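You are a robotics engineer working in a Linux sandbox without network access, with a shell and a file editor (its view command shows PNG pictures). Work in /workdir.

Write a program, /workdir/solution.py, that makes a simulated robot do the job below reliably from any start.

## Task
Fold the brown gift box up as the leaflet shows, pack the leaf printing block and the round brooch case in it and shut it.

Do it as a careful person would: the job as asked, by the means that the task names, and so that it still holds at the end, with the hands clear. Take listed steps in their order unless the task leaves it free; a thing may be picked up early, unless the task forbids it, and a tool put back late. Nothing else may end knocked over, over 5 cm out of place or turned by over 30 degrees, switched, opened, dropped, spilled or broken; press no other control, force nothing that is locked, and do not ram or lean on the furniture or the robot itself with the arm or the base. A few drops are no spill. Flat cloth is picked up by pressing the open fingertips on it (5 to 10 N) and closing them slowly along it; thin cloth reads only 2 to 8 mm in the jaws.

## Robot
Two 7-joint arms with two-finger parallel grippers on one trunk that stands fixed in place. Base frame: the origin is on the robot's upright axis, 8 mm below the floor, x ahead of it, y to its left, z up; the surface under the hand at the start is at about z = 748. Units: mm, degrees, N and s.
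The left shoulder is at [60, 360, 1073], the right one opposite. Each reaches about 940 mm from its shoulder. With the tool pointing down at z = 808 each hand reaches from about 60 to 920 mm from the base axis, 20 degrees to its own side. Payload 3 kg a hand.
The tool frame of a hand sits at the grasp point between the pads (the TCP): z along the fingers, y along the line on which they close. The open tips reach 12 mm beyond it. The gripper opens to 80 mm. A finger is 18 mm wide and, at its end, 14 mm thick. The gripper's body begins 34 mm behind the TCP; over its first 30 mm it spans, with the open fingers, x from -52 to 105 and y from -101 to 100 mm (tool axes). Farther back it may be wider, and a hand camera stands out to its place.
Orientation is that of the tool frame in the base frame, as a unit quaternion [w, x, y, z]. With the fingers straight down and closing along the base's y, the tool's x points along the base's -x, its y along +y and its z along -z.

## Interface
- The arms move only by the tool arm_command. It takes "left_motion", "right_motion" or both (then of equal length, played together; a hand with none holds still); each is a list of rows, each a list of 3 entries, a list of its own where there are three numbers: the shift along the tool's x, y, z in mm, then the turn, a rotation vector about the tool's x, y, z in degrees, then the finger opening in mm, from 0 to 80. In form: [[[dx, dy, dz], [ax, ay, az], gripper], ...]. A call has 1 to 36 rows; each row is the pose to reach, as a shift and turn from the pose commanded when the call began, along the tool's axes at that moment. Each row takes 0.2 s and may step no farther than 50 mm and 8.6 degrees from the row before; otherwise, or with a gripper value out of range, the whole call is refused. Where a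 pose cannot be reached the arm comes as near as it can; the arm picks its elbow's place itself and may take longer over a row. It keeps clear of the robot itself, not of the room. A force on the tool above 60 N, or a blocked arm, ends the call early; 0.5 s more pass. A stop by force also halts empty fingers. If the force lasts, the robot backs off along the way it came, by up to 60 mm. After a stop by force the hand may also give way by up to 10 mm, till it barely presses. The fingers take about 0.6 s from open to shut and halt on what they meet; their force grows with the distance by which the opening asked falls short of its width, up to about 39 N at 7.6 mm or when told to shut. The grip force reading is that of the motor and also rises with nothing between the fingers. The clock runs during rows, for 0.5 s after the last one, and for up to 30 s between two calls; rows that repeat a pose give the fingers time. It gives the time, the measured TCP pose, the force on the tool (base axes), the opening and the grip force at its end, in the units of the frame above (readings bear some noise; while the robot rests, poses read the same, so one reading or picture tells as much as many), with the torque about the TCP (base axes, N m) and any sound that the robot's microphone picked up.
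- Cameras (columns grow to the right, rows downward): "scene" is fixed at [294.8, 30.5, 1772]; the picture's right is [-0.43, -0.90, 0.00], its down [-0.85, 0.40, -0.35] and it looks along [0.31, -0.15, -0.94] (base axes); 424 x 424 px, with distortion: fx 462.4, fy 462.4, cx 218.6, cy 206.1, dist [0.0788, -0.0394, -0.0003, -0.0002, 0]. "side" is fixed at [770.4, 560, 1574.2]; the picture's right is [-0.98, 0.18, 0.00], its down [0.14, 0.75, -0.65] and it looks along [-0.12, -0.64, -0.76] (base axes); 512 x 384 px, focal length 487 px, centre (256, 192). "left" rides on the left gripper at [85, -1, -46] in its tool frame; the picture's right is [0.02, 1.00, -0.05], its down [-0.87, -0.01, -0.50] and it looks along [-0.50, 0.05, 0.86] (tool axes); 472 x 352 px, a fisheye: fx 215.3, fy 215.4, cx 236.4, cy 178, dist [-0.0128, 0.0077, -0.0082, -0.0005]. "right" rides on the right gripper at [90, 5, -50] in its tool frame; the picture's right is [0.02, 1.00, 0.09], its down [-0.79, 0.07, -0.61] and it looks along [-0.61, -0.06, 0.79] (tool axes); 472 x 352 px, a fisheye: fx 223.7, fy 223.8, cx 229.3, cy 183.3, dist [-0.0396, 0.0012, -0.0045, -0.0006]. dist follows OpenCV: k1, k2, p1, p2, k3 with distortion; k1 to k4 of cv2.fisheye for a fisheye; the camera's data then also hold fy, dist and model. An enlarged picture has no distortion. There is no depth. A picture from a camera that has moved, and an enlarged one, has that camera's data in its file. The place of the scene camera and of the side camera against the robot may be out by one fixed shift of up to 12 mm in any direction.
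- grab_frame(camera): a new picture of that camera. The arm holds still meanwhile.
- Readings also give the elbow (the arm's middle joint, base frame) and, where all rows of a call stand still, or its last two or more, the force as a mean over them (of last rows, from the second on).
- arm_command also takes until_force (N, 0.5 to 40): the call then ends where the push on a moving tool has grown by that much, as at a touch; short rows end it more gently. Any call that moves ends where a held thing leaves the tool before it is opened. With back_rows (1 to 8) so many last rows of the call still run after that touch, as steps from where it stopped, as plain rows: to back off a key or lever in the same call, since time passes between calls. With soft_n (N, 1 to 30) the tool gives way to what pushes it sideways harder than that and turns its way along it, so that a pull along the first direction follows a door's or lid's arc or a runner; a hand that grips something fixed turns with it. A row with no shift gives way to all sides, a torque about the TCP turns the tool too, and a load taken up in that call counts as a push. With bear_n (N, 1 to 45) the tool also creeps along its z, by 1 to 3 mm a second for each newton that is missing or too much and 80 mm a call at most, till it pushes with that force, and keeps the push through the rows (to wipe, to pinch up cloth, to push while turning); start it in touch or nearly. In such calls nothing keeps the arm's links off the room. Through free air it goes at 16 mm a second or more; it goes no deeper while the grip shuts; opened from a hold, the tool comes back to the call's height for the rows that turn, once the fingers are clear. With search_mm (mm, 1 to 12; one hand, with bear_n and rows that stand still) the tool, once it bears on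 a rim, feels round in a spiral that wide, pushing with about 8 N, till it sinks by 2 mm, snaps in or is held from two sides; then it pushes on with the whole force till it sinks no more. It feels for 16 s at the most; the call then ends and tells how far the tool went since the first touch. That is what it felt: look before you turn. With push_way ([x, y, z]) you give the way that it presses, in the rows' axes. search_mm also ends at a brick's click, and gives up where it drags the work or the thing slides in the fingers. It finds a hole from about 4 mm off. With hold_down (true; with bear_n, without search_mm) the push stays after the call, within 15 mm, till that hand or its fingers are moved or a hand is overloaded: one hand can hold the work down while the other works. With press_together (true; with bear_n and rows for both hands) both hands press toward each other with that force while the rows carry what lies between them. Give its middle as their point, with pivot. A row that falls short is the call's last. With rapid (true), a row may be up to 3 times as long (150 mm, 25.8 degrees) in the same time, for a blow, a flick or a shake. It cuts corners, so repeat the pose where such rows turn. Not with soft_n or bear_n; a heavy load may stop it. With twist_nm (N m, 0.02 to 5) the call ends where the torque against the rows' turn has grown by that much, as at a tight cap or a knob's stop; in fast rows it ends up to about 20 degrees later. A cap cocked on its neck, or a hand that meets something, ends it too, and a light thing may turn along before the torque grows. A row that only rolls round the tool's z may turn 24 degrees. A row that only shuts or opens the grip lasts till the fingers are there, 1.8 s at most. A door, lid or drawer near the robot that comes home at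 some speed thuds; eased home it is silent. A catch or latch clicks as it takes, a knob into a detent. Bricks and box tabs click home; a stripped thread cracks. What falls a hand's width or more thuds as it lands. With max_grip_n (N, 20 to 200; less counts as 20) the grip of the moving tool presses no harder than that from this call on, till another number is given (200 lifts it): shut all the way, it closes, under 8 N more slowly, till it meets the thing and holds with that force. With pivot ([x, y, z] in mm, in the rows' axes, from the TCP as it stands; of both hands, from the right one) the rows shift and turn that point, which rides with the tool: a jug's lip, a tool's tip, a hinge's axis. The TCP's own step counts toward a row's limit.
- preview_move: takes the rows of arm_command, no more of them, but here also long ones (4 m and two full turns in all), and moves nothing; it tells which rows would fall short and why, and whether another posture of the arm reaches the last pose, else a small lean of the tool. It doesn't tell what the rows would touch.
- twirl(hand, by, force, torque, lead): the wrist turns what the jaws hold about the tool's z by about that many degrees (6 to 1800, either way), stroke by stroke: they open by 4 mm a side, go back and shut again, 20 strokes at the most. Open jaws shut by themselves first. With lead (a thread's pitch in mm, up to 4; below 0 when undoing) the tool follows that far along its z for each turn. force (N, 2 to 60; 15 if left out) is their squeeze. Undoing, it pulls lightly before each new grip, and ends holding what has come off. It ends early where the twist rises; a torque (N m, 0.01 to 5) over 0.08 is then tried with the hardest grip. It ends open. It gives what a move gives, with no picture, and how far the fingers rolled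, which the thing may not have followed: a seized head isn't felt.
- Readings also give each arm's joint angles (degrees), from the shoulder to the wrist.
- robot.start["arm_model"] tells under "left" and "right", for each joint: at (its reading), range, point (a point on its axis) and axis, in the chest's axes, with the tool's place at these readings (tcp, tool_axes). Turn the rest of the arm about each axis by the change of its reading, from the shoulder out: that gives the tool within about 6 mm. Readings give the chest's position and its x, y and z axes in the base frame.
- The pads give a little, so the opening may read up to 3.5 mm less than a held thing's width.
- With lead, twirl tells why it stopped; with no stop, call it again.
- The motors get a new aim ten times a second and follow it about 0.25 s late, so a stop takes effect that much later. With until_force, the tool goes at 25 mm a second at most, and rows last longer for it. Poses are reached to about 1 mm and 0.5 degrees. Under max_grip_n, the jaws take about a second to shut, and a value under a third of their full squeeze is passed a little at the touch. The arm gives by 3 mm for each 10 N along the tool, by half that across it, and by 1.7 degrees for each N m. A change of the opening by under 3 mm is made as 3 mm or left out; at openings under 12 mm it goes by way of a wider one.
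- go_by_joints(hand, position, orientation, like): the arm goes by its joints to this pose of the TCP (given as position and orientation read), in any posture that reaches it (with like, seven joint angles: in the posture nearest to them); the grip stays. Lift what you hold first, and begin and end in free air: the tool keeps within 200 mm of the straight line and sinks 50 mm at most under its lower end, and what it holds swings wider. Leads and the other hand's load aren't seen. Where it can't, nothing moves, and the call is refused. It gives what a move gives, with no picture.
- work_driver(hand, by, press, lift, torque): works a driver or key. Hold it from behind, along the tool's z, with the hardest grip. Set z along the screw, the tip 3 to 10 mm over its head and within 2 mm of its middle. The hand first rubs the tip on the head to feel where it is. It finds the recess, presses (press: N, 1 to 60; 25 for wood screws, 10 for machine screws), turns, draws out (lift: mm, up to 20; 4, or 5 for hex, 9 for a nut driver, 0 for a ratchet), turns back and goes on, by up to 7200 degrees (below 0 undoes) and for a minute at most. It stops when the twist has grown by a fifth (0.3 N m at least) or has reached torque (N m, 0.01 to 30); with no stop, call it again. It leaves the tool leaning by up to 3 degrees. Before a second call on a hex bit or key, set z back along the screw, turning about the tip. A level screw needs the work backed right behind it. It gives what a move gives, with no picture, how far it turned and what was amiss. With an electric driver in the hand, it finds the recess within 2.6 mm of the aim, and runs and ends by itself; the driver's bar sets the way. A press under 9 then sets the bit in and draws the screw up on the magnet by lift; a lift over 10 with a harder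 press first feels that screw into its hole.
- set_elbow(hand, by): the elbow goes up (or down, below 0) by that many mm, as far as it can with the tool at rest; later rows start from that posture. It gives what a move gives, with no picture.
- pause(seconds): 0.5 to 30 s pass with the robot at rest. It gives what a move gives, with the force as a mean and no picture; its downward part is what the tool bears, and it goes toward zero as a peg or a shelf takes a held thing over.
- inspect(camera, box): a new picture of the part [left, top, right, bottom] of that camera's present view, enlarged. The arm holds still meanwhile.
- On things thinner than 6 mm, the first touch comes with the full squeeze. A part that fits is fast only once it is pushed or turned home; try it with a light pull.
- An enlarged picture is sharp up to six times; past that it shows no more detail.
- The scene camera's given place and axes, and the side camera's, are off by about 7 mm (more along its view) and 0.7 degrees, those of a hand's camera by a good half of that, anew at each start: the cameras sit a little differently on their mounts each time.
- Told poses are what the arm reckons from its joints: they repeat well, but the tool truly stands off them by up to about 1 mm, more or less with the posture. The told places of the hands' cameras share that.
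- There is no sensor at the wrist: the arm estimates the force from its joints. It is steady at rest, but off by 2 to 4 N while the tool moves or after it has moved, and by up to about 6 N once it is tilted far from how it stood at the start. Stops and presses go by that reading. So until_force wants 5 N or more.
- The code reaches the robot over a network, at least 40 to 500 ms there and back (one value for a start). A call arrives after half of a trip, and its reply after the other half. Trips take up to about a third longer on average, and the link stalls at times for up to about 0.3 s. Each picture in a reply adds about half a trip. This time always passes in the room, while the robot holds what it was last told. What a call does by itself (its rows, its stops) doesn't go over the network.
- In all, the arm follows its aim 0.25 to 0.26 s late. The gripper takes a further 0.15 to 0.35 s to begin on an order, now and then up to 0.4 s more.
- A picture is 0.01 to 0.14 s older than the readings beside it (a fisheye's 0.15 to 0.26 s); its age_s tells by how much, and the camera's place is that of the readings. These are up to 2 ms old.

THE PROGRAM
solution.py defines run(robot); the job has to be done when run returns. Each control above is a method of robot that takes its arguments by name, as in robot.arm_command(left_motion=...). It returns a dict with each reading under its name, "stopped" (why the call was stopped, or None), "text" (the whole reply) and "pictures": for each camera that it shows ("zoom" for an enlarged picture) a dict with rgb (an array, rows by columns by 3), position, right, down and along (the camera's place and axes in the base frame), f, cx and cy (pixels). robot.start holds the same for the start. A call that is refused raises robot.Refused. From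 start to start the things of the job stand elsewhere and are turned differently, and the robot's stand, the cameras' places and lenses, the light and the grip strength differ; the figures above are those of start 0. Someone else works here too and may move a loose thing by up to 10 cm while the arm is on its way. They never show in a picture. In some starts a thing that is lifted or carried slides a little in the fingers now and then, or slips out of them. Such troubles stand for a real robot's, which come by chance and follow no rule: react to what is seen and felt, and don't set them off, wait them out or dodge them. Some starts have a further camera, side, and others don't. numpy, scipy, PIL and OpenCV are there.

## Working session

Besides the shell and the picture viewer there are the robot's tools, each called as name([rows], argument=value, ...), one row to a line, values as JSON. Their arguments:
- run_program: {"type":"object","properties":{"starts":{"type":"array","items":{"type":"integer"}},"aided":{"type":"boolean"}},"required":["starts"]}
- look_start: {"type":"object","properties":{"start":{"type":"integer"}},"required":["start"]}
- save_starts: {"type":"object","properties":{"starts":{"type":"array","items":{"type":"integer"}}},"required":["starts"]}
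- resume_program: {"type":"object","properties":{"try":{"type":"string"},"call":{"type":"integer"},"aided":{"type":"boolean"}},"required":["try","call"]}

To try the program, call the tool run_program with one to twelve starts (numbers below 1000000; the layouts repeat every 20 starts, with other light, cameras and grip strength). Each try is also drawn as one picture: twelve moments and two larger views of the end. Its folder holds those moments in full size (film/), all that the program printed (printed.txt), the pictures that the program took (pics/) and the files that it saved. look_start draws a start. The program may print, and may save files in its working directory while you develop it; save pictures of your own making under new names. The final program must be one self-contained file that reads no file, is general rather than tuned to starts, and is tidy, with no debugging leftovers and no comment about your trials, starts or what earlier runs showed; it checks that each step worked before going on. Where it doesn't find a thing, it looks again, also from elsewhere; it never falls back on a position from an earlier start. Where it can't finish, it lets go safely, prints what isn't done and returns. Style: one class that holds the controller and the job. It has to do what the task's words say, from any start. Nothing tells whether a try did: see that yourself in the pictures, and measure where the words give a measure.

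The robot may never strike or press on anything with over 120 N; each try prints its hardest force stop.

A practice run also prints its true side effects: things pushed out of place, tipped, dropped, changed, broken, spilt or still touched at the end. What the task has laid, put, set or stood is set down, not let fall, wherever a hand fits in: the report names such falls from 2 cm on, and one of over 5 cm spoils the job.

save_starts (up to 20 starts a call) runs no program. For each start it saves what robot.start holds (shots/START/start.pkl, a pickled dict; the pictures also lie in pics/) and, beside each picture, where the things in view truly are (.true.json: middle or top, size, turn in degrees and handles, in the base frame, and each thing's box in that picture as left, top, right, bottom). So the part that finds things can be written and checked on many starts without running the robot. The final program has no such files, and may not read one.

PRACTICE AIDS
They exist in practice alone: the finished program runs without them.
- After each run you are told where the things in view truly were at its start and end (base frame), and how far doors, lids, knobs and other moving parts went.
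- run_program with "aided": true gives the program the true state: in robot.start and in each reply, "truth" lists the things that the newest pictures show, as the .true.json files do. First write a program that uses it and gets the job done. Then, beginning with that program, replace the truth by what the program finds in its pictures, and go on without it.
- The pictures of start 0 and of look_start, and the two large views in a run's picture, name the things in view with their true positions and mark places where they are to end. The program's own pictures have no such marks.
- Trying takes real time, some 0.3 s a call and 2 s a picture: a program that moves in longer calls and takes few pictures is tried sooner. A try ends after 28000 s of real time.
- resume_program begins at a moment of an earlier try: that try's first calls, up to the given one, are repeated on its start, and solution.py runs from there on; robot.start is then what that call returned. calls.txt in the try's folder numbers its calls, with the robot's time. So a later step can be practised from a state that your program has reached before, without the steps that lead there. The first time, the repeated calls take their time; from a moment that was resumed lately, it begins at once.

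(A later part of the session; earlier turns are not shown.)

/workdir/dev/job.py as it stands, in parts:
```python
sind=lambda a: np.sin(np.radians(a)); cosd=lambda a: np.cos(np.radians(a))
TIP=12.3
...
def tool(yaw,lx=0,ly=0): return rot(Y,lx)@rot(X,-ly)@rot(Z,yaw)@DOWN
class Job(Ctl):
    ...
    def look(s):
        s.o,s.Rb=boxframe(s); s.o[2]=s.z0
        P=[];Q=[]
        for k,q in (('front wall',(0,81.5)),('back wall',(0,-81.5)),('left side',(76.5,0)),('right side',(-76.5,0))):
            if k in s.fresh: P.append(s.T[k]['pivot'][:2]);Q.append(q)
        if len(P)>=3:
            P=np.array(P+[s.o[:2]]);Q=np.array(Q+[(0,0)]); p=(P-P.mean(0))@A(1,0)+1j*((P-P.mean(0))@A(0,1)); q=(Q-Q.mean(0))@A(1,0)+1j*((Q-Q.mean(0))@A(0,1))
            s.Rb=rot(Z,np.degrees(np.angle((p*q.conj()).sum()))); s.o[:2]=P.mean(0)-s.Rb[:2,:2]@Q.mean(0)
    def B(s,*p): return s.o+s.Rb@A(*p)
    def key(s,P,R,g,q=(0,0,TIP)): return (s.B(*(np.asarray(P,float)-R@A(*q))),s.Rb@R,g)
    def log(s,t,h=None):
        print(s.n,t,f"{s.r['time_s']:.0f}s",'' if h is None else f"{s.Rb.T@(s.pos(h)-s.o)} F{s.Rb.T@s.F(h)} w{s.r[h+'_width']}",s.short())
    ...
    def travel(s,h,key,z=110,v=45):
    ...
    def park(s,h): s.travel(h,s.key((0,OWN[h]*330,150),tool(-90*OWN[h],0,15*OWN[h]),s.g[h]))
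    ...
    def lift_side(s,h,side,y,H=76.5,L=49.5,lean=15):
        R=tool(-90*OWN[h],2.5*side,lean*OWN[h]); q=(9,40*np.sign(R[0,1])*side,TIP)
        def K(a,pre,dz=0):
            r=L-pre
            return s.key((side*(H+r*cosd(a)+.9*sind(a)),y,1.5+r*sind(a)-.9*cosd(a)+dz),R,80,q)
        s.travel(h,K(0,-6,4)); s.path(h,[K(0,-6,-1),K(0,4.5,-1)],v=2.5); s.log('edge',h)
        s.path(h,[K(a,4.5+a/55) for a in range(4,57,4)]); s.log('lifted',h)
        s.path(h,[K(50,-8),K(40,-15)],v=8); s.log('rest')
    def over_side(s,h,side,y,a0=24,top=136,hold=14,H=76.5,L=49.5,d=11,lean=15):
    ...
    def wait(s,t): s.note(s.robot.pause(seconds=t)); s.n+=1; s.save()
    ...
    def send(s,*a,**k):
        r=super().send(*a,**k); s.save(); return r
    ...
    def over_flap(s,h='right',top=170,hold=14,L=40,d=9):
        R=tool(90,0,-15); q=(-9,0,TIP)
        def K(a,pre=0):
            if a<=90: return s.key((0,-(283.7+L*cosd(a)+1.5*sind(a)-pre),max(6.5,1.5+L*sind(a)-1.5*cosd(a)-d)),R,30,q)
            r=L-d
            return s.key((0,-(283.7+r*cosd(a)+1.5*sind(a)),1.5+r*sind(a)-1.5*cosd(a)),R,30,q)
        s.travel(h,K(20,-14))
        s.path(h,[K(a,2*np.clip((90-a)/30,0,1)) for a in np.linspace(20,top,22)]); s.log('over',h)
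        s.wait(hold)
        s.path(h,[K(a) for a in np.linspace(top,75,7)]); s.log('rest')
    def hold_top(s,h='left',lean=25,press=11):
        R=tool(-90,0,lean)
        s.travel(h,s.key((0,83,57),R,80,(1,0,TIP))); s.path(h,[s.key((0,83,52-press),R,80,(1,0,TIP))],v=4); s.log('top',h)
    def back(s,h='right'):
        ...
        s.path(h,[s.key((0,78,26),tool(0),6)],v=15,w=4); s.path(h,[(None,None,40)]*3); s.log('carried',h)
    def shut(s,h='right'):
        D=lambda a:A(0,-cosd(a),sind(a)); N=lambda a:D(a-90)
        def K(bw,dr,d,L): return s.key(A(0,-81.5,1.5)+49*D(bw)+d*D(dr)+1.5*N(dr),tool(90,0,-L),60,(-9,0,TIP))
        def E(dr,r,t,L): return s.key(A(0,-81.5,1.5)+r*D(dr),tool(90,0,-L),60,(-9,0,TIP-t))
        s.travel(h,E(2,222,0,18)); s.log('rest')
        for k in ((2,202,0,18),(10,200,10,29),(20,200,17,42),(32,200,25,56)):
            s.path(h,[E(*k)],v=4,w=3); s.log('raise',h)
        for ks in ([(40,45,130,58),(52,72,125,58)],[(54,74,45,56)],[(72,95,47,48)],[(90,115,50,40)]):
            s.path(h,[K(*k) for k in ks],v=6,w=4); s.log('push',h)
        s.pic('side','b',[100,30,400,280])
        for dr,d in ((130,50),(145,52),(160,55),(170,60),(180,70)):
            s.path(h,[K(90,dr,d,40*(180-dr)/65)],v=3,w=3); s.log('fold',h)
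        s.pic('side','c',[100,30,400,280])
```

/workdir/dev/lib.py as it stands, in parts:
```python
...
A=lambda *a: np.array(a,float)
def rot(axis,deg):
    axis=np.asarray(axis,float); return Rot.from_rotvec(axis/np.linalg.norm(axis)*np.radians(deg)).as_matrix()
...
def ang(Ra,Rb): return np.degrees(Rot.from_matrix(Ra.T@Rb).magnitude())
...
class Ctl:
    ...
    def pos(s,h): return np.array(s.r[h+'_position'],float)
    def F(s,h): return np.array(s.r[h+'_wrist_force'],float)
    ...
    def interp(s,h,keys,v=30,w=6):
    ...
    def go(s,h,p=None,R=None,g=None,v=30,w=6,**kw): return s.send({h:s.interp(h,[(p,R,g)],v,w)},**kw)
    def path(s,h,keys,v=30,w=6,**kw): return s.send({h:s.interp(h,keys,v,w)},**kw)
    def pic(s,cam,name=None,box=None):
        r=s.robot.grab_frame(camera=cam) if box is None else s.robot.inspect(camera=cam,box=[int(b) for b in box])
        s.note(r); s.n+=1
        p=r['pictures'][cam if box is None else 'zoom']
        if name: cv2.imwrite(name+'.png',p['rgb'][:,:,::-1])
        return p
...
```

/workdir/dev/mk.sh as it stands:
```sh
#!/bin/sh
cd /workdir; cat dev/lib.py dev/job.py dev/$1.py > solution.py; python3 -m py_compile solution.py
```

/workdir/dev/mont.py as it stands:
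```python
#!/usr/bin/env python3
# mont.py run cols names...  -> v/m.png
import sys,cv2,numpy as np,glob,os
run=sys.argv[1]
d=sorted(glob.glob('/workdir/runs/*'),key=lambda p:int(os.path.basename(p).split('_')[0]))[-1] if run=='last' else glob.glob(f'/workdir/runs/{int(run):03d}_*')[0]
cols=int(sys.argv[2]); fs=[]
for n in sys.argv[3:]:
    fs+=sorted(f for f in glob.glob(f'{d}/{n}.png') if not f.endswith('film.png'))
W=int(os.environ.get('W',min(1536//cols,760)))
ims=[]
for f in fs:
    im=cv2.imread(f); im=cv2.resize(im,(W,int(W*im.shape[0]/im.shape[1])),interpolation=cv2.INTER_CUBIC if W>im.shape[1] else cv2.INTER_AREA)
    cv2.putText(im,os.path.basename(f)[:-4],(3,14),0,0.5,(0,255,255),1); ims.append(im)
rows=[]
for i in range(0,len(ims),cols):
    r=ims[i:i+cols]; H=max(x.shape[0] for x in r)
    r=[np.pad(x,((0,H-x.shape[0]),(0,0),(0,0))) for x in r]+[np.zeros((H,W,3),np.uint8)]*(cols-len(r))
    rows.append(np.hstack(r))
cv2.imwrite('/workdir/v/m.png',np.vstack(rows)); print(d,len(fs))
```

resume_program(try="027_start4", call=117, aided=true)

```text
start 4: the program ran to its end; ended at 431 s after 23 calls; force stops 0; side effects: none; picture: runs/028_start4/film.png
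truly, at the start (base frame, mm): brown gift box middle [436.0, -230.0, 736.0], turned -172.0 degrees; leaf printing block middle [464.0, 168.0, 755.0], turned -127.0 degrees; brown gift box inside top [436.0, -232.0, 737.0], turned -172.0 degrees; round brooch case middle [418.0, 233.0, 755.0], turned 130.0 degrees; brown gift box left side middle [536.0, -216.0, 736.0], turned to -0.0 degrees (shut 90.0, open 0.0); brown gift box left back ear middle [551.0, -320.0, 736.0], turned to 0.0 degrees (shut 90.0, open 0.0); gift box leaflet middle [773.0, -202.0, 867.0], turned -98.0 degrees; brown gift box back wall middle [451.0, -335.0, 736.0], turned to -0.0 degrees (shut 90.0, open 0.0); brown gift box left front ear middle [520.0, -109.0, 736.0], turned to -0.0 degrees (shut 90.0, open 0.0); goods board middle [431.0, 209.0, 741.0], turned -151.0 degrees; brown gift box front wall middle [420.0, -125.0, 736.0], turned to -0.0 degrees (shut 90.0, open 0.0); brown gift box left lid wing middle [556.0, -425.0, 736.0], turned to 0.0 degrees (shut 90.0, open 0.0); brown gift box wall top middle [416.0, -98.0, 736.0], turned to -0.0 degrees (shut 90.0, open 0.0); brown gift box right side middle [336.0, -245.0, 736.0], turned to -0.0 degrees (shut 90.0, open 0.0); brown gift box lid middle [466.0, -435.0, 736.0], turned to 0.0 degrees (shut 90.0, open 0.0); brown gift box right back ear middle [351.0, -350.0, 736.0], turned to 0.0 degrees (shut 90.0, open 0.0)
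truly, at the end (base frame, mm): brown gift box middle [443.0, -51.0, 736.0], turned -177.0 degrees; leaf printing block middle [464.0, 168.0, 755.0], turned -127.0 degrees; brown gift box inside top [444.0, -52.0, 737.0], turned -177.0 degrees; round brooch case middle [418.0, 233.0, 755.0], turned 130.0 degrees; goods board middle [431.0, 209.0, 741.0], turned -151.0 degrees; brown gift box lid middle [450.0, -167.0, 847.0], turned to 46.0 degrees (shut 90.0, open 0.0); brown gift box lid flap middle [449.0, -148.0, 918.0], turned to 103.2 degrees (shut 90.0, open 0.0); brown gift box right lid wing middle [376.0, -153.0, 850.0], turned to 86.9 degrees (shut 90.0, open 0.0); brown gift box left lid wing middle [522.0, -144.0, 850.0], turned to 88.8 degrees (shut 90.0, open 0.0); brown gift box back wall middle [449.0, -150.0, 753.0], turned to 43.9 degrees (shut 90.0, open 0.0); brown gift box wall top middle [439.0, 28.0, 785.0], turned to 88.5 degrees (shut 90.0, open 0.0); brown gift box front wall middle [439.0, 31.0, 761.0], turned to 89.4 degrees (shut 90.0, open 0.0); brown gift box inner wall middle [439.0, 24.0, 761.0], turned to 90.6 degrees (shut 90.0, open 0.0); brown gift box right back ear middle [399.0, -133.0, 761.0], turned to 87.5 degrees (shut 90.0, open 0.0); brown gift box right front ear middle [391.0, 25.0, 761.0], turned to 89.6 degrees (shut 90.0, open 0.0); brown gift box left back ear middle [497.0, -127.0, 761.0], turned to 87.5 degrees (shut 90.0, open 0.0)
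truly, parts that move: brown gift box left side turns from 90 (shut) to 0 (open) degrees: -0 at the start, -0 to 89.6 on the way, 89.5 at the end; brown gift box left back ear turns from 90 (shut) to 0 (open) degrees: 0 at the start, 0 to 90.1 on the way, 87.5 at the end; brown gift box back wall turns from 90 (shut) to 0 (open) degrees: -0 at the start, -0.4 to 90.5 on the way, 43.9 at the end; brown gift box left front ear turns from 90 (shut) to 0 (open) degrees: -0 at the start, -0 to -0 on the way, -0 at the end; brown gift box front wall turns from 90 (shut) to 0 (open) degrees: -0 at the start, -0 to 90.5 on the way, 89.4 at the end; brown gift box left lid wing turns from 90 (shut) to 0 (open) degrees: 0 at the start, 0 to 148.7 on the way, 88.8 at the end; brown gift box wall top turns from 90 (shut) to 0 (open) degrees: -0 at the start, -0 to 90.6 on the way, 88.5 at the end; brown gift box right side turns from 90 (shut) to 0 (open) degrees: -0 at the start, -0 to 89.6 on the way, 89.2 at the end
119 top 387s [-0.  87.  62.2] F[-1.5 -0.2 26.1] w79.4 Ls=90 Rs=89 Rfe=90 Lbe=88 Rbe=87 fw=90 wt=89 iw=90 Lw=89 Rw=87 fl=104 [443,-52,736,-177,t0]
120 rest 389s  
121 raise 390s [  -0.4 -295.6   17.1] F[ 0.2 -0.  -0.3] w59.7 
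122 raise 392s [  -0.1 -293.3   34.4] F[ -2.8 -11.8   0.7] w59.7 
123 raise 394s [   0.3 -273.3   59.2] F[-0.8 -0.2 -1.7] w59.7 bw=20 [443,-51,736,-177,t0]
124 raise 397s [  -0.2 -245.6   92.2] F[-0.4  0.6 -1.5] w59.7 bw=31 lid=2
125 push 402s [  -0.1 -167.6  157.2] F[ 0.3  0.3 -2.5] w59.7 bw=61 lid=7
126 push 405s [   0.  -139.6   82.9] F[-0.3 -0.5 -0.9] w59.7 
127 push 407s [   0.1 -109.9   96.3] F[ 0.  -1.1 -0.8] w59.7 Lbe=89 Rbe=89 bw=79 [443,-51,737,-177,t0]
128 push 409s [ -0.5 -77.2 100.4] F[-0.4 -3.8 -0.2] w59.7 Lbe=90 Rbe=90 bw=90 lid=23 [443,-51,736,-177,t0]
130 fold 411s [  0.5 -65.1  96.4] F[ 1.6 -4.4 -0.4] w59.7 lid=38
131 fold 412s [ -0.2 -53.8  89.7] F[ 0.4 -3.   1.2] w59.7 lid=54
132 fold 414s [  0.1 -42.4  81.1] F[ 0.3 -0.9  1.5] w59.7 lid=69
133 fold 416s [  0.4 -33.2  73.5] F[-1.3 -0.8  1.8] w59.7 lid=80
134 fold 417s [  0.4 -20.8  64.6] F[ 0.1 -0.7  1.7] w59.7 lid=90
136 free 420s  Lbe=89 Rbe=89 bw=80 lid=59
139 end 431s  Lbe=88 Rbe=88 bw=44 lid=46
```

```bash
cd /workdir
cat > dev/e9.py <<'E'
def run(robot):
    j=Job(robot,resume=(27,100))
    j.over_side('right',1,-255,top=106,H=72,L=40,d=9,lean=19)
    j.lift_side('right',-1,-255,72,40,lean=19)
    j.over_side('right',-1,-255,top=126,H=72,L=40,d=9,lean=19)
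    j.over_flap()
    j.park('right')
    j.hold_top(); j.look()
    j.shut()
    j.wait(15)
    j.go('right',j.p['right']+A(0,-10,60),v=10); j.log('free')
    j.park('left')
    j.park('right'); j.wait(5); j.log('end')
    j.wait(30); j.log('end')
    j.pic('side','d',[100,30,400,280])
E
dev/mk.sh e9
```

```text
(no output)
```

resume_program(try="027_start4", call=100, aided=true)

```text
start 4: the program crashed; ended at 414 s after 32 calls; force stops 1, the hardest at 66 N; side effects: gift box roll is still touched; gift box lid is still touched; picture: runs/029_start4/film.png
truly, at the start (base frame, mm): brown gift box middle [436.0, -230.0, 736.0], turned -172.0 degrees; leaf printing block middle [464.0, 168.0, 755.0], turned -127.0 degrees; brown gift box inside top [436.0, -232.0, 737.0], turned -172.0 degrees; round brooch case middle [418.0, 233.0, 755.0], turned 130.0 degrees; brown gift box left side middle [536.0, -216.0, 736.0], turned to -0.0 degrees (shut 90.0, open 0.0); brown gift box left back ear middle [551.0, -320.0, 736.0], turned to 0.0 degrees (shut 90.0, open 0.0); gift box leaflet middle [773.0, -202.0, 867.0], turned -98.0 degrees; brown gift box back wall middle [451.0, -335.0, 736.0], turned to -0.0 degrees (shut 90.0, open 0.0); brown gift box left front ear middle [520.0, -109.0, 736.0], turned to -0.0 degrees (shut 90.0, open 0.0); goods board middle [431.0, 209.0, 741.0], turned -151.0 degrees; brown gift box front wall middle [420.0, -125.0, 736.0], turned to -0.0 degrees (shut 90.0, open 0.0); brown gift box left lid wing middle [556.0, -425.0, 736.0], turned to 0.0 degrees (shut 90.0, open 0.0); brown gift box wall top middle [416.0, -98.0, 736.0], turned to -0.0 degrees (shut 90.0, open 0.0); brown gift box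 right side middle [336.0, -245.0, 736.0], turned to -0.0 degrees (shut 90.0, open 0.0); brown gift box lid middle [466.0, -435.0, 736.0], turned to 0.0 degrees (shut 90.0, open 0.0); brown gift box right back ear middle [351.0, -350.0, 736.0], turned to 0.0 degrees (shut 90.0, open 0.0)
truly, at the end (base frame, mm): brown gift box middle [443.0, -50.0, 736.0], turned -177.0 degrees; leaf printing block middle [464.0, 168.0, 755.0], turned -127.0 degrees; brown gift box inside top [444.0, -52.0, 737.0], turned -177.0 degrees; round brooch case middle [418.0, 233.0, 755.0], turned 130.0 degrees; brown gift box wall top middle [439.0, 27.0, 785.0], turned to 87.7 degrees (shut 90.0, open 0.0); brown gift box lid middle [445.0, -79.0, 841.0], turned to 41.8 degrees (shut 90.0, open 0.0); brown gift box front wall middle [439.0, 31.0, 761.0], turned to 90.5 degrees (shut 90.0, open 0.0); brown gift box inner wall middle [439.0, 24.0, 761.0], turned to 91.4 degrees (shut 90.0, open 0.0); brown gift box right front ear middle [392.0, 25.0, 761.0], turned to 90.1 degrees (shut 90.0, open 0.0); brown gift box back wall middle [448.0, -131.0, 761.0], turned to 91.1 degrees (shut 90.0, open 0.0); brown gift box left back ear middle [497.0, -119.0, 761.0], turned to 104.1 degrees (shut 90.0, open 0.0); brown gift box right back ear middle [397.0, -124.0, 761.0], turned to 103.9 degrees (shut 90.0, open 0.0); brown gift box left lid wing middle [526.0, -60.0, 832.0], turned to 60.1 degrees (shut 90.0, open 0.0); brown gift box right lid wing middle [364.0, -68.0, 832.0], turned to 64.4 degrees (shut 90.0, open 0.0); brown gift box lid flap middle [442.0, -16.0, 881.0], turned to 103.5 degrees (shut 90.0, open 0.0); brown gift box left side middle [520.0, -46.0, 761.0], turned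 to 89.4 degrees (shut 90.0, open 0.0)
truly, parts that move: brown gift box left side turns from 90 (shut) to 0 (open) degrees: -0 at the start, -0 to 89.6 on the way, 89.4 at the end; brown gift box left back ear turns from 90 (shut) to 0 (open) degrees: 0 at the start, 0 to 104.2 on the way, 104.1 at the end; brown gift box back wall turns from 90 (shut) to 0 (open) degrees: -0 at the start, -0.4 to 91.1 on the way, 91.1 at the end; brown gift box left front ear turns from 90 (shut) to 0 (open) degrees: -0 at the start, -0 to -0 on the way, -0 at the end; brown gift box front wall turns from 90 (shut) to 0 (open) degrees: -0 at the start, -0 to 90.5 on the way, 90.5 at the end; brown gift box left lid wing turns from 90 (shut) to 0 (open) degrees: 0 at the start, 0 to 102.7 on the way, 60.1 at the end; brown gift box wall top turns from 90 (shut) to 0 (open) degrees: -0 at the start, -0 to 90.6 on the way, 87.7 at the end; brown gift box right side turns from 90 (shut) to 0 (open) degrees: -0 at the start, -0 to 89.6 on the way, 89.2 at the end
 333s  Rw=19
110 over 340s [ -35.8 -249.7   42.8] F[-4.3 -0.6  4.9] w40.3 Rw=120
112 rest 356s  Rw=71
114 over 364s [  -0.2 -266.1   19.2] F[-3.2 -3.3  6.3] w29.6 fl=172
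116 rest 381s  fl=104
119 top 387s [ 0.2 87.7 61.6] F[-3.3 -0.2 24.2] w79.4 fw=90 [443,-52,736,-177,t0]
120 rest 389s  
121 raise 391s [  -0.3 -295.9   16.7] F[ 0.8 -0.2 -0.6] w59.7 
122 raise 392s [   0.2 -293.7   34.3] F[ -1.3 -13.3   0. ] w59.7 
123 raise 395s [   0.1 -272.6   59.8] F[-0.8 -0.2 -2.4] w59.7 bw=20
124 raise 398s [  -0.3 -245.4   92.4] F[-0.8  0.7 -1.6] w59.7 bw=31 lid=2
125 push 402s [  -0.5 -167.   157.5] F[ 0.9 -0.  -2.8] w59.7 bw=61 lid=7
126 push 405s [   0.2 -139.4   83. ] F[ 0.2 -0.6 -1.5] w59.7 
127 push 407s [  -0.3 -110.    96.1] F[-0.  -0.9 -0.8] w59.7 Lbe=89 Rbe=89 bw=80
128 push 409s [ -0.3 -77.5 100.1] F[-1.5 -2.8 -0.5] w59.7 Lbe=90 Rbe=90 bw=90 lid=23
130 fold 411s [  0.5 -65.7  96.3] F[ 0.5 -3.5 -0.2] w59.7 lid=38
131 fold 413s [  0.8 -60.9  95.9] F[ -6.9 -22.9  19.2] w60.0 Lbe=103 Rbe=103 lid=41 Rw=69
Traceback (most recent call last):
  File "solution.py", line 260, in run
    j.shut()
    ~~~~~~^^
  File "solution.py", line 250, in shut
    s.path(h,[K(90,dr,d,40*(180-dr)/65)],v=3,w=3); s.log('fold',h)
    ~~~~~~^^^^^^^^^^^^^^^^^^^^^^^^^^^^^^^^^^^^^^^
  File "solution.py", line 68, in path
    def path(s,h,keys,v=30,w=6,**kw): return s.send({h:s.interp(h,keys,v,w)},**kw)
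                                             ~~~~~~^^^^^^^^^^^^^^^^^^^^^^^^^^^^^^^
  File "solution.py", line 177, in send
    r=super().send(*a,**k); s.save(); return r
  File "solution.py", line 50, in send
    if not kw: raise SystemError(f"{s.n} {h} {r['stopped']} {s.pos(h)-s.p[h]} {ang(q2R(r[h+'_orientation']),s.R[h]):.1f} {s.extra()}")
               ^^^^^^^^^^^^^^^^^^^^^^^^^^^^^^^^^^^^^^^^^^^^^^^^^^^^^^^^^^^^^^^^^^^^^^^^^^^^^^^^^^^^^^^^^^^^^^^^^^^^^^^^^^^^^^^^^^^^^^^
SystemError: 132 right stopped in row 5 (right hand): the force on the tool passed its limit at 66 N (the readings are from after the stop); the commanded pose is now the measured one [  3.1 -16.7  16.6] 2.6 stops so far: 1, the hardest at 66 N | stopped in row 5 (right hand): the force on the tool passed its limit at 66 N (the readings are from after the stop); the commanded pose is now the measured one
```

```bash
cd /workdir
python3 - <<'E'
s=open('/workdir/dev/job.py').read()
s=s[:s.index("    def shut(")]+'''    def stand(s,h='right'):
        D=lambda a:A(0,-cosd(a),sind(a)); N=lambda a:D(a-90)
        def K(bw,dr,d,L): return s.key(A(0,-81.5,1.5)+49*D(bw)+d*D(dr)+1.5*N(dr),tool(90,0,-L),60,(-9,0,TIP))
        def E(dr,r,t,L): return s.key(A(0,-81.5,1.5)+r*D(dr),tool(90,0,-L),60,(-9,0,TIP-t))
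        s.travel(h,E(2,222,0,18)); s.log('rest')
        s.path(h,[E(*k) for k in ((2,202,0,18),(10,201,10,29),(20,200,17,42),(32,200,25,56))],v=4,w=3); s.log('raise',h)
        s.path(h,[K(*k) for k in [(40,45,130,58),(52,72,125,58),(54,74,45,56),(72,95,47,48),(90,115,50,40),(90,125,50,34)]],v=6,w=4); s.log('push',h)
        s.wait(15)
        s.path(h,[K(*k) for k in [(72,95,47,48),(54,74,45,56),(52,72,125,58),(40,45,130,58),(35,35,200,50)]],v=10,w=4); s.log('stands',h)
    def shut(s,h='right'):
        def KB(y,z,L,g=80): return s.key((0,y,z),tool(0,0,-L),g,(0,-g/2,TIP))
        def KL(y,z): return s.key((0,y,z),tool(-90,0,40),50,(-9,0,TIP))
        s.travel(h,KB(-390,15,20))
        for ks in ([(-325,15,20),(-261,15,37)],[(-184,15,54)],[(-120,28,58)],[(-83,41,58)]):
            s.path(h,[KB(*k) for k in ks],v=8,w=4); s.log('push',h)
        for L in (50,40,28):
            s.path(h,[KB(-83,41,L)],v=4,w=2); s.log('roll',h)
        s.path('left',[KL(105,66),KL(105,82)],v=8); s.log('off')
        s.path('left',[KL(85,82),KL(64,78)],v=3); s.log('in','left')
        s.pic('side','a',[100,30,400,280])
        s.send({'left':[KL(64+3*t,78-11*t) for t in np.linspace(.2,1,5)],h:[KB(-83,41,28-6*t) for t in np.linspace(.2,1,5)]}); s.log('down','left')
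        s.send({'left':[KL(67+4*t,67) for t in np.linspace(.2,1,5)],h:[KB(-83,41,22-8*t) for t in np.linspace(.2,1,5)]}); s.log('down',h)
        s.path('left',[KL(100,70)],v=6); s.log('off')
        for L in (10,7,5):
            s.path(h,[KB(-83,41,L)],v=4,w=1); s.log('roll',h)
'''
s=s.replace("def hold_top(s,h='left',lean=25,press=11):","def hold_top(s,h='left',lean=25,press=11,g=50):").replace("R,80,(1,0,TIP))","R,g,(1,0,TIP))")
open('/workdir/dev/job.py','w').write(s)
E
cat > dev/e9.py <<'E'
def run(robot):
    j=Job(robot,resume=(27,112))
    j.over_flap(top=106)
    j.park('right')
    j.hold_top(lean=40); j.look()
    j.stand()
    j.shut()
    j.wait(10)
    j.go('right',j.p['right']+A(0,-10,60),v=10); j.log('free')
    j.park('left')
    j.park('right'); j.wait(5); j.log('end')
    j.wait(30); j.log('end')
    j.pic('side','d',[100,30,400,280])
E
sed -i 's/np.linspace(top,75,7)/np.linspace(top,top*.45,7)/' dev/job.py
dev/mk.sh e9
```

```text
(no output)
```

resume_program(try="027_start4", call=112, aided=true)

```text
start 4: the program ran to its end; ended at 518 s after 37 calls; force stops 0; side effects: none; picture: runs/030_start4/film.png
truly, at the start (base frame, mm): brown gift box middle [436.0, -230.0, 736.0], turned -172.0 degrees; leaf printing block middle [464.0, 168.0, 755.0], turned -127.0 degrees; brown gift box inside top [436.0, -232.0, 737.0], turned -172.0 degrees; round brooch case middle [418.0, 233.0, 755.0], turned 130.0 degrees; brown gift box left side middle [536.0, -216.0, 736.0], turned to -0.0 degrees (shut 90.0, open 0.0); brown gift box left back ear middle [551.0, -320.0, 736.0], turned to 0.0 degrees (shut 90.0, open 0.0); gift box leaflet middle [773.0, -202.0, 867.0], turned -98.0 degrees; brown gift box back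 wall middle [451.0, -335.0, 736.0], turned to -0.0 degrees (shut 90.0, open 0.0); brown gift box left front ear middle [520.0, -109.0, 736.0], turned to -0.0 degrees (shut 90.0, open 0.0); goods board middle [431.0, 209.0, 741.0], turned -151.0 degrees; brown gift box front wall middle [420.0, -125.0, 736.0], turned to -0.0 degrees (shut 90.0, open 0.0); brown gift box left lid wing middle [556.0, -425.0, 736.0], turned to 0.0 degrees (shut 90.0, open 0.0); brown gift box wall top middle [416.0, -98.0, 736.0], turned to -0.0 degrees (shut 90.0, open 0.0); brown gift box right side middle [336.0, -245.0, 736.0], turned to -0.0 degrees (shut 90.0, open 0.0); brown gift box lid middle [466.0, -435.0, 736.0], turned to 0.0 degrees (shut 90.0, open 0.0); brown gift box right back ear middle [351.0, -350.0, 736.0], turned to 0.0 degrees (shut 90.0, open 0.0)
truly, at the end (base frame, mm): brown gift box middle [443.0, -52.0, 736.0], turned -177.0 degrees; leaf printing block middle [464.0, 168.0, 755.0], turned -127.0 degrees; brown gift box inside top [443.0, -53.0, 738.0], turned -177.0 degrees; round brooch case middle [418.0, 233.0, 755.0], turned 130.0 degrees; goods board middle [431.0, 209.0, 741.0], turned -151.0 degrees; brown gift box wall top middle [439.0, 27.0, 785.0], turned to 87.9 degrees (shut 90.0, open 0.0); brown gift box back wall middle [448.0, -133.0, 761.0], turned to 90.3 degrees (shut 90.0, open 0.0); brown gift box front wall middle [439.0, 30.0, 761.0], turned to 89.4 degrees (shut 90.0, open 0.0); brown gift box right back ear middle [398.0, -132.0, 761.0], turned to 89.8 degrees (shut 90.0, open 0.0); brown gift box inner wall middle [439.0, 23.0, 761.0], turned to 91.3 degrees (shut 90.0, open 0.0); brown gift box left back ear middle [496.0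, -127.0, 761.0], turned to 89.8 degrees (shut 90.0, open 0.0); brown gift box lid flap middle [440.0, 20.0, 758.0], turned to 88.1 degrees (shut 90.0, open 0.0); brown gift box lid middle [444.0, -56.0, 782.0], turned to 92.2 degrees (shut 90.0, open 0.0); brown gift box right lid wing middle [371.0, -58.0, 763.0], turned to 87.8 degrees (shut 90.0, open 0.0); brown gift box left lid wing middle [516.0, -50.0, 763.0], turned to 88.8 degrees (shut 90.0, open 0.0); gift box leaflet middle [773.0, -202.0, 867.0], turned -98.0 degrees
truly, parts that move: brown gift box left side turns from 90 (shut) to 0 (open) degrees: -0 at the start, -0 to 89.5 on the way, 89.5 at the end; brown gift box left back ear turns from 90 (shut) to 0 (open) degrees: 0 at the start, 0 to 90.1 on the way, 89.8 at the end; brown gift box back wall turns from 90 (shut) to 0 (open) degrees: -0 at the start, -0 to 90.5 on the way, 90.3 at the end; brown gift box left front ear turns from 90 (shut) to 0 (open) degrees: -0 at the start, -0 to -0 on the way, -0 at the end; brown gift box front wall turns from 90 (shut) to 0 (open) degrees: -0 at the start, -0 to 90.5 on the way, 89.4 at the end; brown gift box left lid wing turns from 90 (shut) to 0 (open) degrees: 0 at the start, 0 to 148.7 on the way, 88.8 at the end; brown gift box wall top turns from 90 (shut) to 0 (open) degrees: -0 at the start, -0 to 88.8 on the way, 87.9 at the end; brown gift box right side turns from 90 (shut) to 0 (open) degrees: -0 at the start, -0 to 89.5 on the way, 89.5 at the end
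114 over 363s [  -0.2 -288.8   41. ] F[-0.1 -3.5  0.7] w29.6 Ls=90 Rs=89 Lbe=88 Rbe=87 fw=89 wt=89 iw=90 bw=2 Lw=89 Rw=87 fl=105 [443,-52,739,-177,t2]
116 rest 380s  fl=62
119 top 386s [-0.1 90.8 59.9] F[-4.8  0.8 24.3] w49.4 bw=3 [443,-52,736,-177,t0]
120 rest 388s  
121 raise 395s [  -0.2 -245.3   92.5] F[-0.4 -0.4 -2.3] w59.7 bw=31 lid=2
123 push 405s [ -0.1 -69.5  97.6] F[-0.8 -2.8 -0.1] w59.7 Lbe=90 Rbe=90 bw=90 lid=33
125 stands 428s [  -0.6 -301.7  143.4] F[ 0.4  0.4 -1.4] w59.7 Lbe=88 Rbe=87 bw=45 lid=16
127 push 436s [  -0.5 -236.2   48.5] F[-0.5  0.5 -1.4] w79.8 
128 push 438s [   0.3 -171.5   54.8] F[-1.5 -1.2  3.4] w79.8 bw=56
129 push 441s [  -0.1 -109.4   67.8] F[-1.  -0.3 -2. ] w79.8 Lbe=89 Rbe=89 bw=86 lid=21
130 push 442s [  0.1 -72.5  81.5] F[-0.2 -1.9 -1.4] w79.4 fw=90 bw=90 lid=35 [443,-52,738,-177,t1]
131 roll 444s [  0.2 -67.2  79.1] F[-1.3 -1.4 -0.1] w79.4 lid=45 [444,-52,737,-177,t1]
132 roll 446s [  0.2 -60.2  75.9] F[-1.3 -2.7 -0.4] w79.4 lid=56
133 roll 448s [  0.3 -53.5  70.6] F[-1.2 -1.5  0.2] w79.8 lid=69 [444,-52,736,-177,t0]
134 off 450s  fw=89
135 in 454s [ 0.5 80.2 81.9] F[-0.1  0.8  0.1] w49.8 fl=105
137 down 455s [ 0.5 83.3 71.2] F[-1.5  2.   0.2] w49.8 bw=90 lid=76 fl=102 [443,-52,736,-177,t0]
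138 down 457s [  0.2 -47.3  63.2] F[-2.5 -3.2  5.2] w79.8 bw=90 lid=83 fl=95
139 off 459s  
140 roll 461s [  0.2 -46.2  60.3] F[-2.9 -2.   3.4] w79.4 lid=87 fl=93
141 roll 462s [  0.6 -45.1  58.6] F[-1.2 -1.   3.7] w79.4 lid=90 fl=90
142 roll 463s [  0.6 -44.3  57.4] F[-1.8  0.2  3. ] w79.8 lid=92 fl=88
144 free 476s  
147 end 488s  
148 end 518s
```

```bash
cd /workdir
cp dev/job.py dev/job_v1.py; python3 dev/mont.py last 2 a d
```

```text
/workdir/runs/030_start4 2
```

View /workdir/v/m.png

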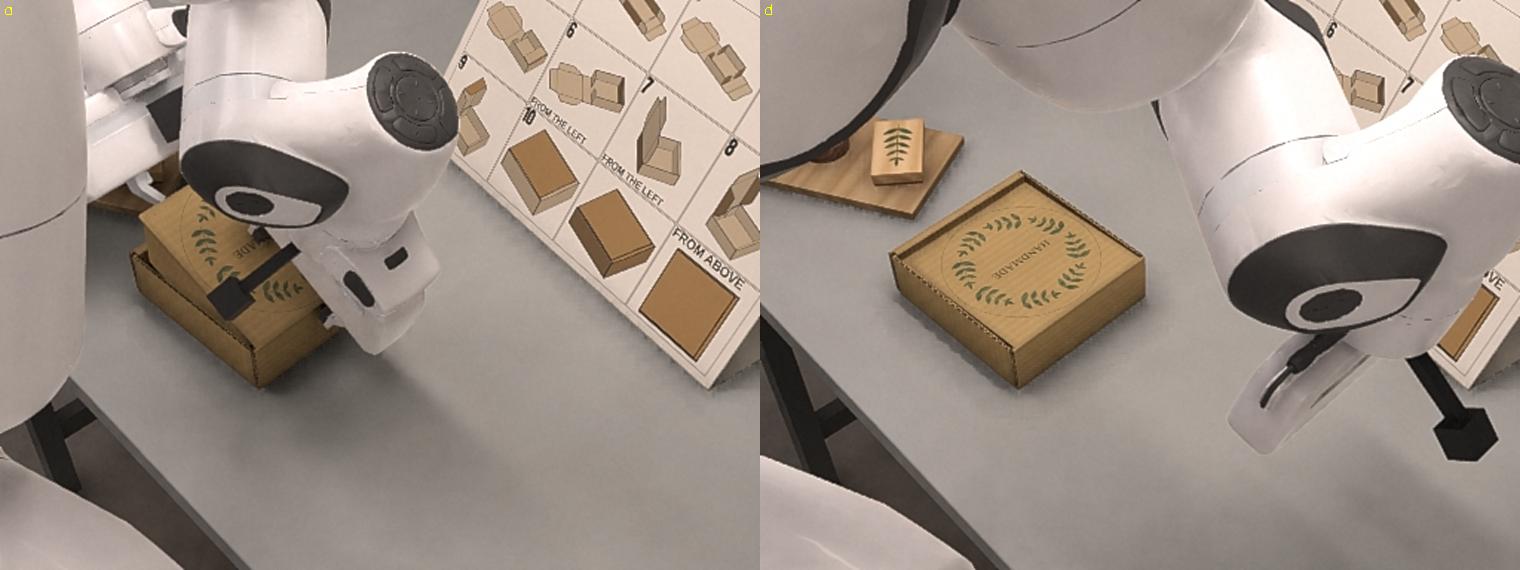

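```bash
cd /workdir && cat > dev/e11.py <<'E'
def run(robot):
    j=Job(robot); D={'start':robot.start,'views':[]}
    def shot(cam,tag):
        p=j.pic(cam); D['views'].append((tag,cam,p,{k:j.r[k] for k in j.r if k.endswith(('position','orientation'))},dict(j.T)))
    def over(h,x,y,z,yaw=0,tilt=15):
        R=rot(Z,yaw)@tool(0,tilt); return (A(x,y,z)-R@A(87,0,-48),R,80)
    j.send({h:j.interp(h,[(j.p[h]+A(0,0,60),),over(h,420,y,1220)],45,8) for h,y in (('left',200),('right',-260))})
    j.wait(.5)
    for c in ('left','right','scene'): shot(c,'over')
    try:
        b=j.T['goods board']['centre']
        j.travel('left',over('left',b[0]-40,b[1],j.z0+230),z=200); j.wait(.5); shot('left','goods')
        j.travel('left',over('left',420,330,1100),z=200)
        j.look(); h='right'; R=tool(0); y0=np.degrees(np.arctan2(j.Rb[1,0],j.Rb[0,0])); o=j.o.copy()
        j.travel(h,j.key((0,-70,8),R,80),z=300); j.path(h,[j.key((0,-70,-1),R,80)],v=3); F=j.F(h)[2]; z=j.pos(h)[2]-TIP-3-j.z0
        c=j.B(0,-70,0)+A(0,-30,0); j.Rb=rot(Z,y0-10*np.sign(y0)); j.o=c-j.Rb@A(0,-70,0); want=j.o.copy(); Rw=j.Rb
        j.path(h,[j.key((0,-70,-1),R,80)],v=6,w=2); j.path(h,[j.key((0,-70,120),R,80)],v=20); j.look()
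        print('F',F,'z',round(z,1),'err',j.o-want,round(ang(Rw,j.Rb),1),j.T['brown gift box']['size'])
        c=j.B(0,-70,0)
        j.travel(h,over(h,c[0]-50,c[1],j.z0+280),z=200); j.wait(.5); shot(h,'blank')
    finally: pickle.dump(D,open('data.pkl','wb'))
E
dev/mk.sh e11
```

```text
(no output)
```

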